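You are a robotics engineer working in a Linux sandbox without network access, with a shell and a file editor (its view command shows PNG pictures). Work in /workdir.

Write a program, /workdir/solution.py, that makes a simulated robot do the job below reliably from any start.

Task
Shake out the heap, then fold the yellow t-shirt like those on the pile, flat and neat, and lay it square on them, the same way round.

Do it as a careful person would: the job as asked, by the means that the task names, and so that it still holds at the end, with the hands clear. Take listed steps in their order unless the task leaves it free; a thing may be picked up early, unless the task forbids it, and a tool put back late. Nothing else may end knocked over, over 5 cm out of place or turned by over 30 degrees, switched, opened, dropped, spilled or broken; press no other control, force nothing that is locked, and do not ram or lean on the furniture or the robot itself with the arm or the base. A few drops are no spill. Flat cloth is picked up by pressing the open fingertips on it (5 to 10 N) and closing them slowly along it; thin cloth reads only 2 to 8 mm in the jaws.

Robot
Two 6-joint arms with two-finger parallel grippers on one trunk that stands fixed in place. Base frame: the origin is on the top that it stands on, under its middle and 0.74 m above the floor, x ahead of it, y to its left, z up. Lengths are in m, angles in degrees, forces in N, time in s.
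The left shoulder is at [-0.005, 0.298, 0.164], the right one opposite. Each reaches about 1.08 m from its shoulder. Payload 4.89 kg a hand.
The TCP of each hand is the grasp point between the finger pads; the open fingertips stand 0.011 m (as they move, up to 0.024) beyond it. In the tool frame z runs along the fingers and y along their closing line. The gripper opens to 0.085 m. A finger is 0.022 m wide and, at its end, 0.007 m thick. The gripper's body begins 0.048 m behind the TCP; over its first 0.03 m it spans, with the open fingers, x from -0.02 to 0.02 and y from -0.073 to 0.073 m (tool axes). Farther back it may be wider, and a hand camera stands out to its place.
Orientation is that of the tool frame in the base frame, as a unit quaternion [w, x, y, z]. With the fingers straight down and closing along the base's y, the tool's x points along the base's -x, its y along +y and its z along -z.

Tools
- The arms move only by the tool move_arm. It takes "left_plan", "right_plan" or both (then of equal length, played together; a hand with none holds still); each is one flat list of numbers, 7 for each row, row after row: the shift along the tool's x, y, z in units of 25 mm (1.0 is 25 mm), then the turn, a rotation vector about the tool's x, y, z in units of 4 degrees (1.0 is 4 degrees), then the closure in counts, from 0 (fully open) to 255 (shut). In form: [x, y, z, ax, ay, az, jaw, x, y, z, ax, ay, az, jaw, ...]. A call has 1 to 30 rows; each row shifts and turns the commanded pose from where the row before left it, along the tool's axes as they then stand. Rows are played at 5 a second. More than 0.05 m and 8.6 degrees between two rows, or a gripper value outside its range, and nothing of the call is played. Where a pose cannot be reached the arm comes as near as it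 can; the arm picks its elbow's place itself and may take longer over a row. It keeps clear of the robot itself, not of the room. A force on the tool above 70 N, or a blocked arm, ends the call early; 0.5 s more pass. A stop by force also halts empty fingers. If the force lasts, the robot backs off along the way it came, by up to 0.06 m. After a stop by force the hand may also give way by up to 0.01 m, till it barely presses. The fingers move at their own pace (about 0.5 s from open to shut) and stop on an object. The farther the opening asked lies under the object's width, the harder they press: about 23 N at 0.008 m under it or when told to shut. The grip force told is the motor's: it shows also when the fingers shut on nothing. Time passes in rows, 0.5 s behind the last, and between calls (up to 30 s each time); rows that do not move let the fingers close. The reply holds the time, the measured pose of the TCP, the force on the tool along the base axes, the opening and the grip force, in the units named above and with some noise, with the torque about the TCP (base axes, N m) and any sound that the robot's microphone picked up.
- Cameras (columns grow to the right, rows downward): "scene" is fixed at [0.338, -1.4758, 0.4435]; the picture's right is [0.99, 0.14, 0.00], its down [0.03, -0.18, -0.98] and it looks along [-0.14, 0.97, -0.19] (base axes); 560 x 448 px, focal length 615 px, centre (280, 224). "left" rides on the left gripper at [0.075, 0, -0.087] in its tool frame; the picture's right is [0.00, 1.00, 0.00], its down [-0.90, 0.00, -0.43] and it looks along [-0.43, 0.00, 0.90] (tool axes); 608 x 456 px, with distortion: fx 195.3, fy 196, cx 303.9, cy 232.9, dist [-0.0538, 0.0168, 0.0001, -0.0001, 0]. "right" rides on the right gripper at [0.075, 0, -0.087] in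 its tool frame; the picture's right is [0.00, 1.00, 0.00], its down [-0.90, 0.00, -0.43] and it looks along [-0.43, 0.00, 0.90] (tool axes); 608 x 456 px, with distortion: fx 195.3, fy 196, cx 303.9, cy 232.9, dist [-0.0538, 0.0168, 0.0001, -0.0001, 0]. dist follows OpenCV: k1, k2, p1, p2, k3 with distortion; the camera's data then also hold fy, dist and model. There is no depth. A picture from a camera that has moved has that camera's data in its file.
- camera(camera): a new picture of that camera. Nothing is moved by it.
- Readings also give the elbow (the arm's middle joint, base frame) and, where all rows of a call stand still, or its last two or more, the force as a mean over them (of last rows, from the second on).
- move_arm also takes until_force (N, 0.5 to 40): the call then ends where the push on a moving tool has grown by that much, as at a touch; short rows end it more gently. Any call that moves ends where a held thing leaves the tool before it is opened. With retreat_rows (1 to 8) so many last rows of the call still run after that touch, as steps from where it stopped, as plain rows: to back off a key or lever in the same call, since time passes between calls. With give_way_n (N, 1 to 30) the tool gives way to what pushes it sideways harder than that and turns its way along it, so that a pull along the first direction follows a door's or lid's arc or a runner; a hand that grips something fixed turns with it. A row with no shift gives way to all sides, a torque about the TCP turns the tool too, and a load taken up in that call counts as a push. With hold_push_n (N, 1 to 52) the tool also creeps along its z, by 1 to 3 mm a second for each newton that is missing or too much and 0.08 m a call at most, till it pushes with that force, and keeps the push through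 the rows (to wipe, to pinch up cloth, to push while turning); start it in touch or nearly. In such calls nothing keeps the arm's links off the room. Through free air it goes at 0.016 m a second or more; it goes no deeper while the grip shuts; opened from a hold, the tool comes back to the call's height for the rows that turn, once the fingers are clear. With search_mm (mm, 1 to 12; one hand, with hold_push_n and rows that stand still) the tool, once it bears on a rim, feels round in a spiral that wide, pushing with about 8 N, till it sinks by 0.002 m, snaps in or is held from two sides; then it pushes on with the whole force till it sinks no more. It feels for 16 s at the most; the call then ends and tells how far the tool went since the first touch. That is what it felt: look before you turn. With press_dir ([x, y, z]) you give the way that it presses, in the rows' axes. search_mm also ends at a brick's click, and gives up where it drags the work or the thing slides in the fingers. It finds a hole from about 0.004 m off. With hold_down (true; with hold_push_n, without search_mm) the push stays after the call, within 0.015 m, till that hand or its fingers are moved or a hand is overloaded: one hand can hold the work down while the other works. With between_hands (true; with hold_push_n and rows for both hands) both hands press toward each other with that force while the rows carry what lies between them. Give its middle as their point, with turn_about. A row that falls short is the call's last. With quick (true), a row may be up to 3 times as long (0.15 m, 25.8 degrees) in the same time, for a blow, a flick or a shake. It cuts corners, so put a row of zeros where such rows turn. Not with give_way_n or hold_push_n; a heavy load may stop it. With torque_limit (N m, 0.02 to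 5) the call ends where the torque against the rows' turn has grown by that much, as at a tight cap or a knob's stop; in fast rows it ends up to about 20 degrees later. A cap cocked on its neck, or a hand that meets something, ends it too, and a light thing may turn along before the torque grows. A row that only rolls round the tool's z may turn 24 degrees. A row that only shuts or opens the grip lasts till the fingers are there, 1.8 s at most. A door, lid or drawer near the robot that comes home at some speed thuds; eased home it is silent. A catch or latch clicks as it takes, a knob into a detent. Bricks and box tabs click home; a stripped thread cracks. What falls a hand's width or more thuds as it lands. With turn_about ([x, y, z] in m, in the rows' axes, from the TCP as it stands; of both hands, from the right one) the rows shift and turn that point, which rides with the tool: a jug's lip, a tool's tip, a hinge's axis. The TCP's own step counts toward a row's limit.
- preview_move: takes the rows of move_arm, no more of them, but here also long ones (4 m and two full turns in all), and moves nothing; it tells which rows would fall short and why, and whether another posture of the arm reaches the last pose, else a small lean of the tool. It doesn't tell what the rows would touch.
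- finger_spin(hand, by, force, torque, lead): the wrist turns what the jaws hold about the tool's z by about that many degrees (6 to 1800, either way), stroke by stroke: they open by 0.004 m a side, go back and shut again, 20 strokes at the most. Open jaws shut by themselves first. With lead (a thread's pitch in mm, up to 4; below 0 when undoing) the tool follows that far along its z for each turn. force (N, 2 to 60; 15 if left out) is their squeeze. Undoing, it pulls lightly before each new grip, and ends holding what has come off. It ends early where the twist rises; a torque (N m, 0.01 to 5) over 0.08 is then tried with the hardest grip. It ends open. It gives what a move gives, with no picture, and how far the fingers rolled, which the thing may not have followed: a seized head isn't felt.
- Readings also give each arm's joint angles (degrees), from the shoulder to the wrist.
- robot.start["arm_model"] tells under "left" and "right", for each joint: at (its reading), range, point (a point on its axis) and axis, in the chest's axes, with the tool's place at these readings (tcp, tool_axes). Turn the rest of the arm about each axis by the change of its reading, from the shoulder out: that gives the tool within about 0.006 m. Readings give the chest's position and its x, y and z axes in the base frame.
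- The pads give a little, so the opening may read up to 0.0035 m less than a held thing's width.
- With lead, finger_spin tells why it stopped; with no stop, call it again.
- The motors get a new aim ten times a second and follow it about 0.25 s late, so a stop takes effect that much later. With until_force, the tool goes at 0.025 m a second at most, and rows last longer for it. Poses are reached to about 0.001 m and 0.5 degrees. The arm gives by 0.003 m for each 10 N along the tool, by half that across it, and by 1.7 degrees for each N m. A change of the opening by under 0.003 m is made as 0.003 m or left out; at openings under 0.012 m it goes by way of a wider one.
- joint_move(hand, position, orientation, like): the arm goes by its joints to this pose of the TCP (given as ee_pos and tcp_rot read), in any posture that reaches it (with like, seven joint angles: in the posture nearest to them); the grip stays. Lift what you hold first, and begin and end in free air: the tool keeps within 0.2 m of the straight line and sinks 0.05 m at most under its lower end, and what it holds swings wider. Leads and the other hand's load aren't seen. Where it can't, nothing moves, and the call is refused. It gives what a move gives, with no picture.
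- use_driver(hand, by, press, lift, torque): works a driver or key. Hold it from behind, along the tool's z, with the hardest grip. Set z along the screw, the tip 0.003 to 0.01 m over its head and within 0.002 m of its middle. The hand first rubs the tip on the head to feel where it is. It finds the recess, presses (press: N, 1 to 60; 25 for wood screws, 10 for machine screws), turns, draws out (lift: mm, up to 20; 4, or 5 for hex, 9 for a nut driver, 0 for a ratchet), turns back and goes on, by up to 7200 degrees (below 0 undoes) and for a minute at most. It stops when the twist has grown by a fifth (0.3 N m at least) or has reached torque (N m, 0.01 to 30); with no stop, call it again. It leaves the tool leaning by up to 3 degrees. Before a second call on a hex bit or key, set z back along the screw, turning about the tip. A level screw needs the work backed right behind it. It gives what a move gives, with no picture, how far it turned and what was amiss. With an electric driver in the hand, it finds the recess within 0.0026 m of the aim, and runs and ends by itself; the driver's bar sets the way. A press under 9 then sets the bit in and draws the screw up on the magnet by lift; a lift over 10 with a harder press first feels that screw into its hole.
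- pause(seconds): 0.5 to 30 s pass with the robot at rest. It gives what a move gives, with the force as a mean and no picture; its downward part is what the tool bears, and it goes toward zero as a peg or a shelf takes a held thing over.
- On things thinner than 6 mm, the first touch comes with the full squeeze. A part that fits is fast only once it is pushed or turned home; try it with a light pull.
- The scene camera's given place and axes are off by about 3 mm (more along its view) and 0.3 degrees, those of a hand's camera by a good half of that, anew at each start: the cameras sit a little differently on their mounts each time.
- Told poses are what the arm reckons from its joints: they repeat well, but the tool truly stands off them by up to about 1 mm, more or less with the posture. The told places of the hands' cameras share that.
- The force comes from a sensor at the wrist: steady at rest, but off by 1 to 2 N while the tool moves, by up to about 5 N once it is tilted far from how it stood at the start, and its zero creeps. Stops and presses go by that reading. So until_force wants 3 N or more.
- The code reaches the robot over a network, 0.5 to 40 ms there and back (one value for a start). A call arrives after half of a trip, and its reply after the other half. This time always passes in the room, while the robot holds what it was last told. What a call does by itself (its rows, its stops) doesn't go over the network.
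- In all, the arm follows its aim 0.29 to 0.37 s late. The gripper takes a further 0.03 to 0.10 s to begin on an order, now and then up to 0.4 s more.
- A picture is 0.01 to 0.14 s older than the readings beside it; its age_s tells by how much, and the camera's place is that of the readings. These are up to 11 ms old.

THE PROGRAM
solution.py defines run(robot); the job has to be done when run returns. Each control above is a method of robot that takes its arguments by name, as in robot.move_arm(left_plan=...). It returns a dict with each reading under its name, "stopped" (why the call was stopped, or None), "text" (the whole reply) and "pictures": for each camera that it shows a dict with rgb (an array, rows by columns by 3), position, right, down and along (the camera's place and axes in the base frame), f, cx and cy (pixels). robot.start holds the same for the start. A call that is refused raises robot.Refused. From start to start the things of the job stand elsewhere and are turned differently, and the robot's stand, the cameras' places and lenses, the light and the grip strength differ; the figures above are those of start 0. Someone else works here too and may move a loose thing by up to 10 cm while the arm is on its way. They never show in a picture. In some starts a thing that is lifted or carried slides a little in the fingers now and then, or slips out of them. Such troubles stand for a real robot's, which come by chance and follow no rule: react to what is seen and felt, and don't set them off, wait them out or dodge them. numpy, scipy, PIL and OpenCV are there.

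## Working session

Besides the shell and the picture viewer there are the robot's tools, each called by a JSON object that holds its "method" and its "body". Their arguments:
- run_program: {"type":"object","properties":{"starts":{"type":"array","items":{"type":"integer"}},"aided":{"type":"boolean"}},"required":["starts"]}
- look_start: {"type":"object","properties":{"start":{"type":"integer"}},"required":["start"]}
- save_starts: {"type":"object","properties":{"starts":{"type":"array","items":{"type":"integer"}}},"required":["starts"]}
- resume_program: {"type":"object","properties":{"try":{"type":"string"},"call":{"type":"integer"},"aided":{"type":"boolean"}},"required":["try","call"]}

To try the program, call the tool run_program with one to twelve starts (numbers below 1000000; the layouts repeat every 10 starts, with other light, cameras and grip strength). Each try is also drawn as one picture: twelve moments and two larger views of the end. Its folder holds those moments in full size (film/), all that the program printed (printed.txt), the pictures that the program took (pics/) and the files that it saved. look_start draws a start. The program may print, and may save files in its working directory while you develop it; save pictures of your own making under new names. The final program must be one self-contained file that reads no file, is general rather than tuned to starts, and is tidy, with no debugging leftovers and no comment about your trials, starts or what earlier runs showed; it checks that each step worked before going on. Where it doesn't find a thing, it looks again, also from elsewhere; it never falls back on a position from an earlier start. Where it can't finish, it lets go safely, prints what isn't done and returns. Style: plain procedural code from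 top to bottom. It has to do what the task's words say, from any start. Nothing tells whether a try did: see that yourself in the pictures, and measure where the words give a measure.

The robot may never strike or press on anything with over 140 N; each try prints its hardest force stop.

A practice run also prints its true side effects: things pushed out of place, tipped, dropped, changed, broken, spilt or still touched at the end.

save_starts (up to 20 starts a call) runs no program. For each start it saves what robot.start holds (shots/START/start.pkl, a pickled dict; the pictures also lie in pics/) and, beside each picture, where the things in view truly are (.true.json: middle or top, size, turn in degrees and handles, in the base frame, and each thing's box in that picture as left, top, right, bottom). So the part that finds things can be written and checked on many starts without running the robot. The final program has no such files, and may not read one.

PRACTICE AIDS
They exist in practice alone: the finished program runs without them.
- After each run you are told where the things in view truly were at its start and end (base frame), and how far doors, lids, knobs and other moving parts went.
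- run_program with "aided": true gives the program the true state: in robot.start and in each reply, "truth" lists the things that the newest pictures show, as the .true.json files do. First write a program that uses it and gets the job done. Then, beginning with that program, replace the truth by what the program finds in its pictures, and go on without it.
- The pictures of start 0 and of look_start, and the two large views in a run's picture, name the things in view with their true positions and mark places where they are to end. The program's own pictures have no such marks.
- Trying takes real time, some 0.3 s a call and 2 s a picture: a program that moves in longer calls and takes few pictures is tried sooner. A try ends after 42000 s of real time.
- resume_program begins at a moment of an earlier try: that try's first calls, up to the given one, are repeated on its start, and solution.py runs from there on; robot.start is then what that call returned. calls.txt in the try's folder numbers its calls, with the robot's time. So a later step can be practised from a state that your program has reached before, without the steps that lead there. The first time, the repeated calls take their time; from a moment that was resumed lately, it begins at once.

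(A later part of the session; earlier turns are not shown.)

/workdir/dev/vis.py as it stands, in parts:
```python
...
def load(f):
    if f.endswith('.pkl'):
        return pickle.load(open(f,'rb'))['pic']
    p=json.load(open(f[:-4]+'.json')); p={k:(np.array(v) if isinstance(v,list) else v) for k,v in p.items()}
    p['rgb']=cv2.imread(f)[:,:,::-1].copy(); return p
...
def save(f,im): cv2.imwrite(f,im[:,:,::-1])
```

```bash
cd /workdir; ls runs; ls runs/006_start14 | head -80; cat dev/sheet1.py; nproc; free -g
```

```text
002_start0
003_start0
004_start2
004_start9
005_start2
005_start5
005_start7
005_start9
006_start12
006_start13
006_start14
006_start15
006_start16
006_start17
006_start18
006_start19
006_start20
006_start21
006_start22
006_start23
calls.txt
film
film.png
pics
printed.txt
snap_001_heap_left.pkl
snap_002_hover_left.pkl
snap_003_shut_left.pkl
snap_004_c1hang_right.pkl
snap_005_c1hang_left.pkl
snap_006_c1hang_scene.pkl
snap_007_c1flat_right.pkl
snap_008_hover_right.pkl
snap_009_shut_right.pkl
snap_010_c2hang_left.pkl
snap_011_c2hang_right.pkl
snap_012_c2hang_scene.pkl
snap_013_c2flat_left.pkl
snap_014_hover_left.pkl
snap_015_shut_left.pkl
snap_016_c3hang_left.pkl
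snap_017_c3hang_right.pkl
snap_018_c3hang_scene.pkl
snap_019_c3flat_left.pkl
snap_020_c3flat_scene.pkl
snap_021_hover_left.pkl
snap_022_hover_right.pkl
snap_023_shut_left.pkl
snap_024_shut_right.pkl
snap_025_c4hang_left.pkl
snap_026_c4hang_right.pkl
snap_027_c4hang_scene.pkl
snap_028_c4flat_left.pkl
snap_029_c4flat_scene.pkl
snap_030_hover_left.pkl
snap_031_hover_right.pkl
snap_032_shut_left.pkl
snap_033_shut_right.pkl
snap_034_c5hang_left.pkl
snap_035_c5hang_right.pkl
snap_036_c5hang_scene.pkl
snap_037_c5flat_left.pkl
snap_038_c5flat_scene.pkl
solution.py
from vis import *
import glob,sys
def tile(run,tag):
    fs=[f for f in sorted(glob.glob(f'../runs/{run}/snap_*_{tag}_*.pkl')) if 'scene' not in f]
    if not fs: return np.zeros((250,375,3),np.uint8)
    d=pickle.load(open(fs[0],'rb')); res=0.002
    im=topview(d['pic'],0.2,0.7,-0.42,0.33,z=0.004,res=res,grid=False)[:250,:375].copy()
    t=d['r'].get('shirt')
    if t:
        for p,n in zip(t['own_corners']+[t['neck']],['H0','H1','S0','S1','N']):
            c=(int((p[1]+0.42)/res),int((p[0]-0.2)/res)); cv2.circle(im,c,2,(255,0,255),-1); cv2.putText(im,n,(c[0]+3,c[1]),0,0.4,(255,0,255))
    cv2.putText(im,run[-2:]+tag,(3,12),0,0.45,(0,0,0))
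    return im
rows=[np.concatenate([tile(f'006_start{k}',t) for t in ['c1flat','c2flat','c3flat','c4flat','c5flat']],1) for k in sys.argv[2:]]
save(sys.argv[1],np.concatenate(rows,0))
2
               total        used        free      shared  buff/cache   available
Mem:               3           0           3           0           0           3
Swap:              0           0           0
```

```bash
cd /workdir/dev; python3 sheet1.py /tmp/a.png 14 16 17 18 19 && python3 sheet1.py /tmp/b.png 12 13 15 20 21 22 23
```

```text
(no output)
```

View /tmp/a.png

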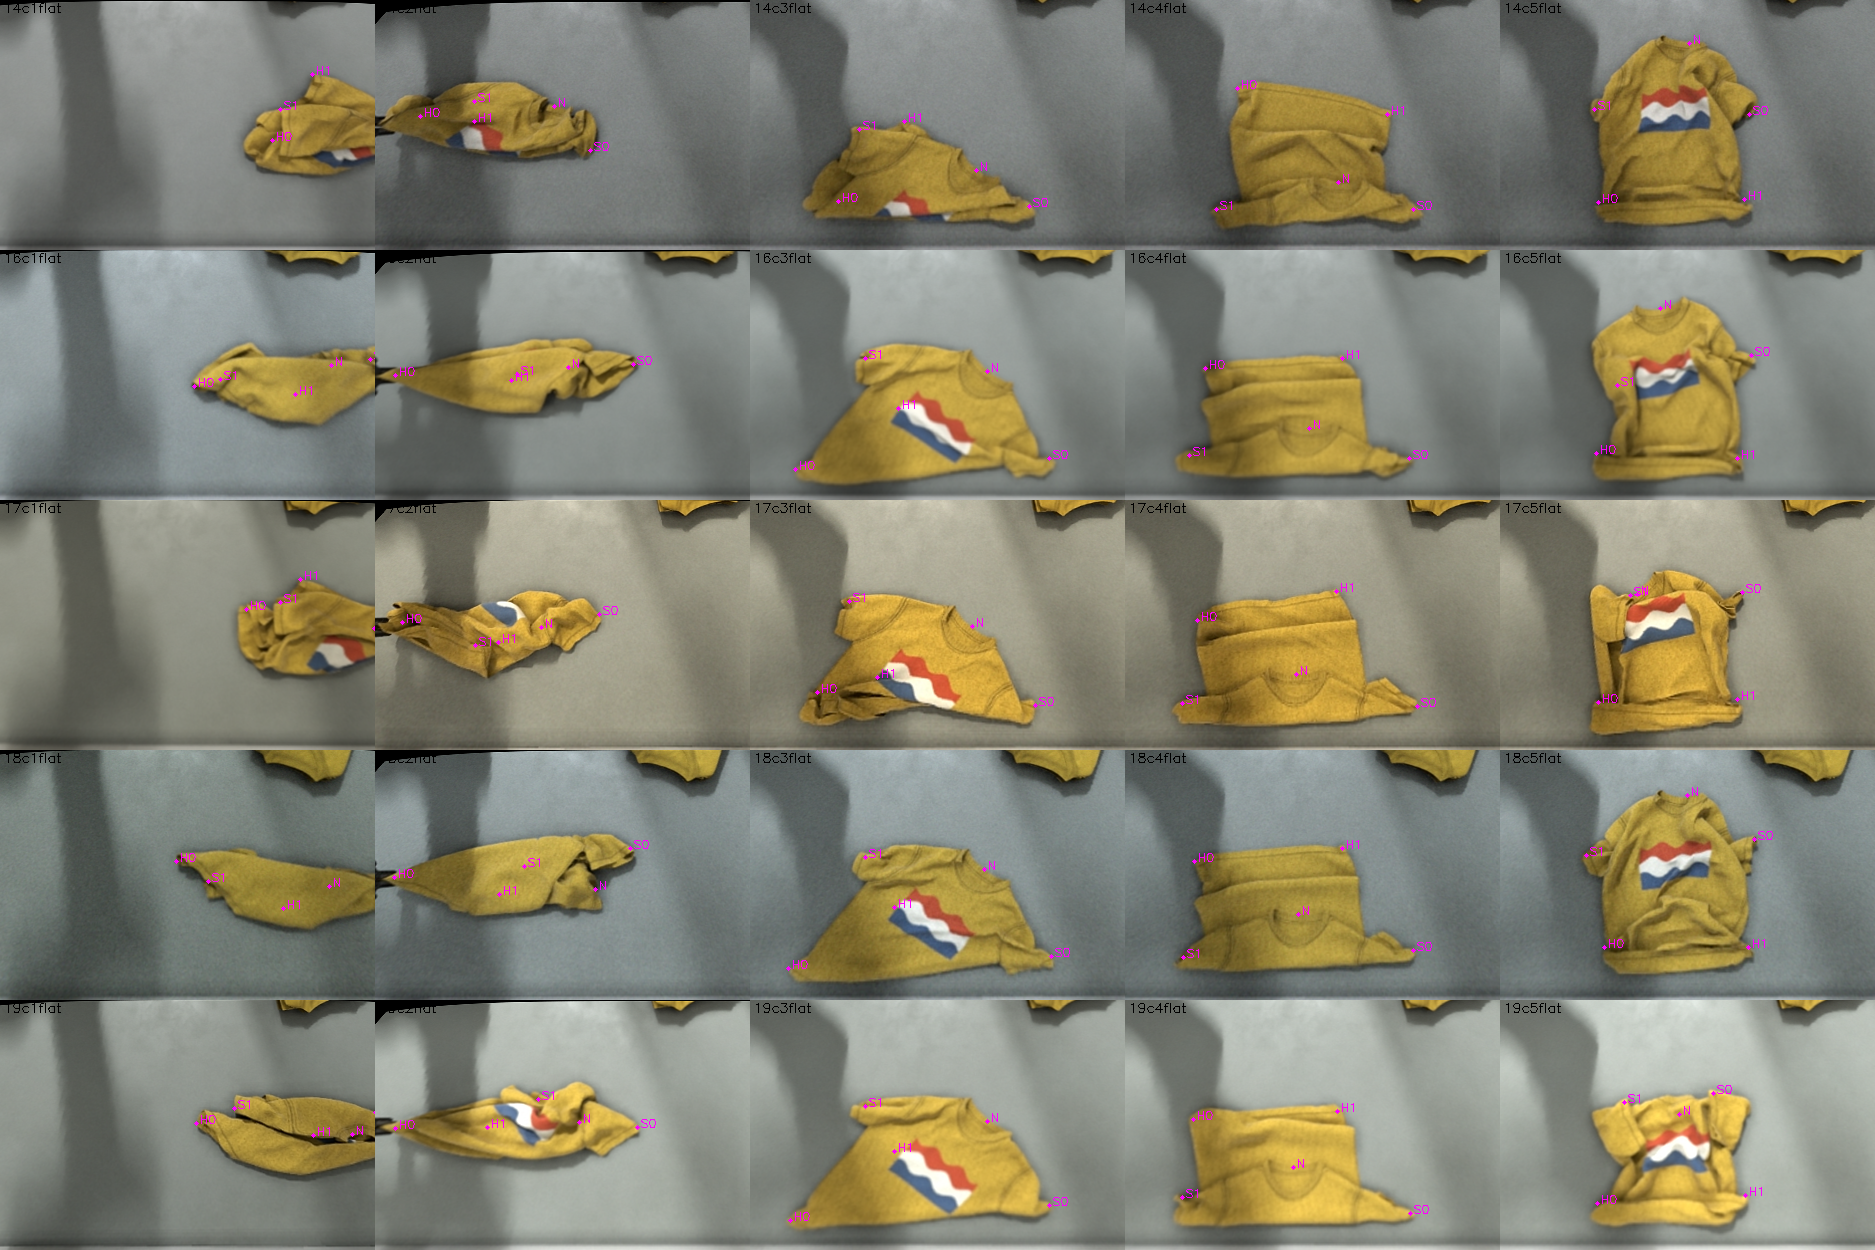

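View /tmp/b.png

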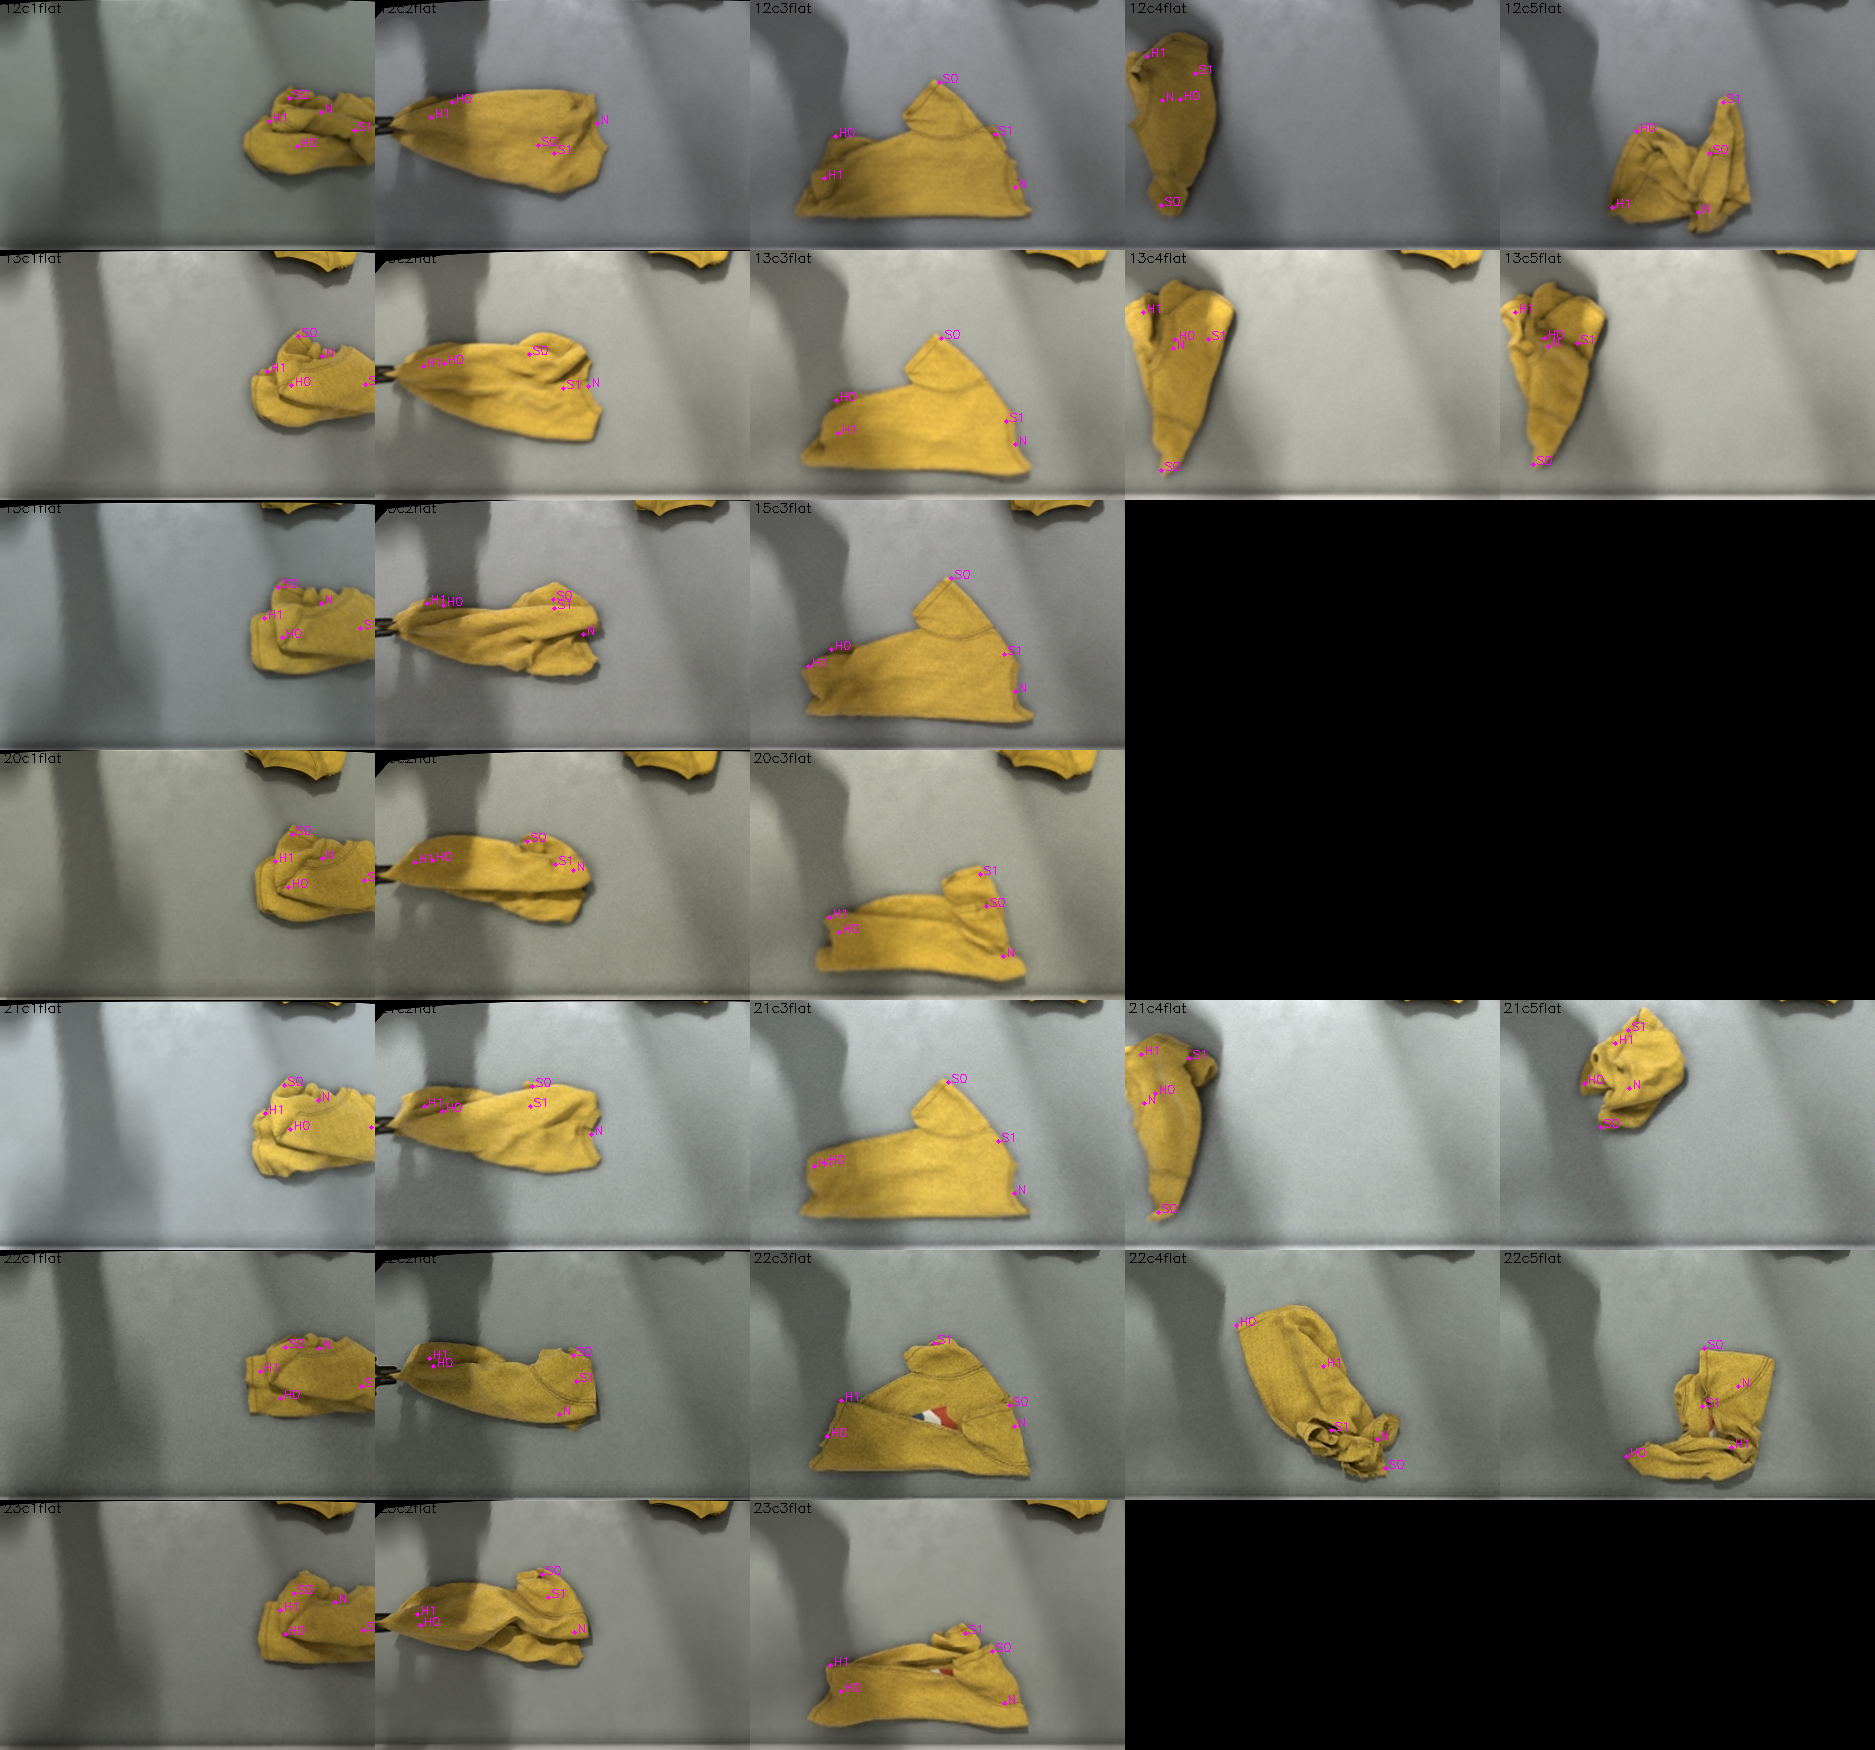

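```bash
cd /workdir/dev; ls ../runs/003_start0; python3 - <<'E'
from vis import *
import glob
fs=sorted(glob.glob('../runs/003_start0/snap*.pkl'))
ims=[]
for f in fs:
    p=load(f); print(f,p['position'].round(2),p['along'].round(2),p['rgb'].shape)
    if p['rgb'].shape[1]==608: ims.append(p['rgb'])
ims=ims[:6]; ims+=[ims[0]*0]*(-len(ims)%3)
save('/tmp/a.png',np.concatenate([np.concatenate(ims[i:i+3],1) for i in range(0,len(ims),3)],0))
E
grep -h -E "width|PINCH|STOPPED" ../runs/006_start*/printed.txt | head -60; grep -A3 -B1 "^shut" ../runs/006_start16/printed.txt | head -50
```

```text
calls.txt
film
film.png
pics
printed.txt
snap_001_left.pkl
snap_002_left.pkl
snap_003_left.pkl
snap_004_left.pkl
snap_005_left.pkl
solution.py
../runs/003_start0/snap_001_left.pkl [0.31 0.1  0.51] [ 0.1  -0.   -0.99] (456, 608, 3)
../runs/003_start0/snap_002_left.pkl [0.25 0.15 0.31] [-0. -0. -1.] (456, 608, 3)
../runs/003_start0/snap_003_left.pkl [ 0.25 -0.    0.31] [ 0.01  0.   -1.  ] (456, 608, 3)
../runs/003_start0/snap_004_left.pkl [ 0.32 -0.15  0.36] [ 0.01  0.   -1.  ] (456, 608, 3)
../runs/003_start0/snap_005_left.pkl [0.38 0.3  0.56] [ 0.09 -0.01 -1.  ] (456, 608, 3)
   STOPPED stopped in row 1 (left hand): the force on the tool changed by as much as was asked; the commanded pose now lies on the row's line, as far along as the tool got
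   STOPPED stopped in row 2 (left hand): the force on the tool changed by as much as was asked; the commanded pose now lies on the row's line, as far along as the tool got
width 0.4451
   STOPPED stopped in row 9 (left hand): the held thing left the tool; the commanded pose is now the measured one
width 0.5199
   STOPPED stopped in row 1 (right hand): the force on the tool changed by as much as was asked; the commanded pose now lies on the row's line, as far along as the tool got
width 0.22940000000000002
   STOPPED stopped in row 1 (left hand): the force on the tool changed by as much as was asked; the commanded pose now lies on the row's line, as far along as the tool got
   STOPPED stopped in row 2 (left hand): the force on the tool changed by as much as was asked; the commanded pose now lies on the row's line, as far along as the tool got
width 0.42410000000000003
   STOPPED stopped in row 12 (left hand): the held thing left the tool; the commanded pose is now the measured one
width 0.5195
   STOPPED stopped in row 1 (left hand): the arm was blocked (hand on the other arm); the commanded pose is now the measured one
   STOPPED stopped in row 4 (left hand): the held thing left the tool; the commanded pose is now the measured one
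width 0.3604
   STOPPED stopped in row 1 (left hand): the force on the tool changed by as much as was asked; the commanded pose now lies on the row's line, as far along as the tool got
   STOPPED stopped in row 2 (left hand): the force on the tool changed by as much as was asked; the commanded pose now lies on the row's line, as far along as the tool got
width 0.4282
   STOPPED stopped in row 1 (right hand): the force on the tool changed by as much as was asked; the commanded pose now lies on the row's line, as far along as the tool got
width 0.431
   STOPPED stopped in row 2 (left hand): the force on the tool changed by as much as was asked; the commanded pose now lies on the row's line, as far along as the tool got
width 0.3029
   STOPPED stopped in row 1 (left hand): the force on the tool changed by as much as was asked; the commanded pose now lies on the row's line, as far along as the tool got
   STOPPED stopped in row 2 (right hand): the force on the tool changed by as much as was asked; the commanded pose now lies on the row's line, as far along as the tool got
width 0.4262
   STOPPED stopped in row 1 (left hand): the force on the tool changed by as much as was asked; the commanded pose now lies on the row's line, as far along as the tool got
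   STOPPED stopped in row 2 (right hand): the force on the tool changed by as much as was asked; the commanded pose now lies on the row's line, as far along as the tool got
width 0.5098
   STOPPED stopped in row 1 (left hand): the force on the tool changed by as much as was asked; the commanded pose now lies on the row's line, as far along as the tool got
width 0.42810000000000004
   STOPPED stopped in row 1 (left hand): the force on the tool changed by as much as was asked; the commanded pose now lies on the row's line, as far along as the tool got
width 0.2694
   STOPPED stopped in row 1 (left hand): the force on the tool changed by as much as was asked; the commanded pose now lies on the row's line, as far along as the tool got
width 0.4475
   STOPPED stopped in row 2 (left hand): the force on the tool changed by as much as was asked; the commanded pose now lies on the row's line, as far along as the tool got
width 0.46490000000000004
   STOPPED stopped in row 1 (right hand): the force on the tool changed by as much as was asked; the commanded pose now lies on the row's line, as far along as the tool got
width 0.278
   STOPPED stopped in row 1 (left hand): the force on the tool changed by as much as was asked; the commanded pose now lies on the row's line, as far along as the tool got
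width 0.5141
   STOPPED stopped in row 2 (right hand): the force on the tool changed by as much as was asked; the commanded pose now lies on the row's line, as far along as the tool got
width 0.4579
   STOPPED stopped in row 2 (right hand): the force on the tool changed by as much as was asked; the commanded pose now lies on the row's line, as far along as the tool got
width 0.2949
   STOPPED stopped in row 1 (left hand): the force on the tool changed by as much as was asked; the commanded pose now lies on the row's line, as far along as the tool got
   STOPPED stopped in row 2 (left hand): the force on the tool changed by as much as was asked; the commanded pose now lies on the row's line, as far along as the tool got
width 0.5182
   STOPPED stopped in row 2 (left hand): the force on the tool changed by as much as was asked; the commanded pose now lies on the row's line, as far along as the tool got
width 0.4471
   STOPPED stopped in row 2 (left hand): the force on the tool changed by as much as was asked; the commanded pose now lies on the row's line, as far along as the tool got
width 0.2898
   STOPPED stopped in row 1 (left hand): the force on the tool changed by as much as was asked; the commanded pose now lies on the row's line, as far along as the tool got
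   STOPPED stopped in row 1 (right hand): the force on the tool changed by as much as was asked; the commanded pose now lies on the row's line, as far along as the tool got
   STOPPED stopped in row 1 (left hand): the force on the tool changed by as much as was asked; the commanded pose now lies on the row's line, as far along as the tool got
   STOPPED stopped in row 2 (left hand): the force on the tool changed by as much as was asked; the commanded pose now lies on the row's line, as far along as the tool got
width 0.37529999999999997
PINCH FAILED
   STOPPED stopped in row 1 (left hand): the force on the tool changed by as much as was asked; the commanded pose now lies on the row's line, as far along as the tool got
   STOPPED stopped in row 1 (right hand): the force on the tool changed by as much as was asked; the commanded pose now lies on the row's line, as far along as the tool got
   STOPPED stopped in row 1 (left hand): the force on the tool changed by as much as was asked; the commanded pose now lies on the row's line, as far along as the tool got
touch      t=7.7 real=146  | l [0.2079, -0.1349, 0.0229] F [-0.2, 0.2, 2.4] gap 0.0605  | r [0.1997, -0.9001, 0.4005] F [0.1, 0.8, 0.4] gap 0.0851
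shut       t=11.4 real=628  | l [0.208, -0.1348, 0.0277] F [-0.6, 1.1, 6.5] gap 0.0040  | r [0.1997, -0.9001, 0.4005] F [0.1, 0.8, 0.2] gap 0.0851
up1        t=16.5 real=915  | l [0.4487, -0.1487, 0.5491] F [0.7, -0.3, -1.1] gap 0.0035  | r [0.42, -0.6197, 0.3] F [0.4, 1.2, -0.4] gap 0.0851
TRUTH c1 hang [[0.45, -0.212, 0.11], [0.454, -0.071, 0.263], [0.447, -0.184, 0.509], [0.493, -0.123, 0.105]] neck [0.39, -0.13, 0.318] open 0.11 top 0.558
laid1      t=20.3 real=1109  | l [0.4495, 0.3317, 0.0518] F [-0.1, -1.1, 0.4] gap 0.0035  | r [0.501, -0.3002, 0.379] F [0.4, 0.2, -0.4] gap 0.0851
--
touch      t=30.0 real=1235  | l [0.4203, 0.6202, 0.3001] F [1.6, -0.6, 0.0] gap 0.0851  | r [0.4646, -0.0125, 0.0194] F [-1.6, -0.9, 8.1] gap 0.0608
shut       t=31.9 real=1298  | l [0.4203, 0.6202, 0.3001] F [1.7, -0.5, -0.3] gap 0.0851  | r [0.465, -0.0123, 0.0248] F [0.1, 1.6, 14.2] gap 0.0032
up2        t=35.5 real=1441  | l [0.4204, 0.6202, 0.3001] F [1.7, -0.7, -0.2] gap 0.0851  | r [0.4514, 0.1507, 0.5937] F [1.1, 0.9, -0.7] gap 0.0032
TRUTH c2 hang [[0.452, 0.154, 0.567], [0.444, 0.153, 0.396], [0.435, 0.282, 0.193], [0.462, 0.118, 0.304]] neck [0.431, 0.177, 0.223] open 0.1 top 0.625
laid2      t=39.5 real=1657  | l [0.4998, 0.1, 0.3782] F [0.1, -0.2, 0.4] gap 0.0851  | r [0.4502, -0.3583, 0.0482] F [0.5, 0.3, -0.2] gap 0.0032
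--
touch      t=43.8 real=1872  | l [0.4266, 0.0799, 0.0186] F [-3.2, 1.0, 6.6] gap 0.0608  | r [0.4502, -0.3582, 0.0481] F [0.4, 0.6, 0.1] gap 0.0032
shut       t=46.7 real=2036  | l [0.4268, 0.0793, 0.024] F [1.7, 0.9, 11.2] gap 0.0040  | r [0.4502, -0.3582, 0.0482] F [0.3, 0.7, 0.2] gap 0.0032
up         t=49.5 real=2177  | l [0.3609, 0.1192, 0.4466] F [-0.1, -0.2, -0.6] gap 0.0040  | r [0.3605, -0.2801, 0.45] F [0.3, 0.5, -0.3] gap 0.0032
   >> stopped in row 2 (right hand): the force on the tool changed by as much as was asked; the commanded pose now lies on the row's line, as far along as the tool got
   STOPPED stopped in row 2 (right hand): the force on the tool changed by as much as was asked; the commanded pose now lies on the row's line, as far along as the tool got
--
touch      t=67.6 real=2644  | l [0.611, 0.1561, 0.0202] F [0.4, 0.7, 9.0] gap 0.0611  | r [0.4317, -0.1716, 0.0212] F [-1.9, -1.3, 11.4] gap 0.0611
shut       t=70.1 real=2806  | l [0.6117, 0.1571, 0.026] F [1.8, -1.1, 17.6] gap 0.0064  | r [0.4331, -0.1704, 0.0265] F [-0.9, 0.4, 24.0] gap 0.0048
up         t=73.6 real=3398  | l [0.3617, 0.119, 0.4742] F [0.1, -0.9, -0.8] gap 0.0064  | r [0.3597, -0.2792, 0.4717] F [-0.1, 1.7, -0.6] gap 0.0045
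   >> stopped in row 1 (left hand): the force on the tool changed by as much as was asked; the commanded pose now lies on the row's line, as far along as the tool got
   STOPPED stopped in row 1 (left hand): the force on the tool changed by as much as was asked; the commanded pose now lies on the row's line, as far along as the tool got
--
touch      t=89.8 real=4647  | l [0.4368, 0.0034, 0.0216] F [-1.7, 1.5, 12.7] gap 0.0611  | r [0.4502, -0.24, 0.0204] F [-1.7, -1.0, 11.3] gap 0.0611
shut       t=95.9 real=5392  | l [0.4384, 0.0022, 0.0266] F [2.2, 0.7, 22.7] gap 0.0067  | r [0.4519, -0.2386, 0.0259] F [1.5, 3.5, 10.1] gap 0.0051
   SHORT left 0.011 [0.36 0.04 0.5 ] [25.5, -8.7, 0.0, 80.7, 80.1, 71.7, -62.8]
   SHORT right 0.01 [ 0.36 -0.2   0.5 ] [2.2, -20.5, 0.0, 86.8, 66.7, 70.7, -87.3]
up         t=98.9 real=5706  | l [0.3666, 0.0416, 0.4914] F [-0.1, -0.5, -0.5] gap 0.0056  | r [0.3631, -0.1943, 0.492] F [1.1, 1.1, -0.4] gap 0.0051
```

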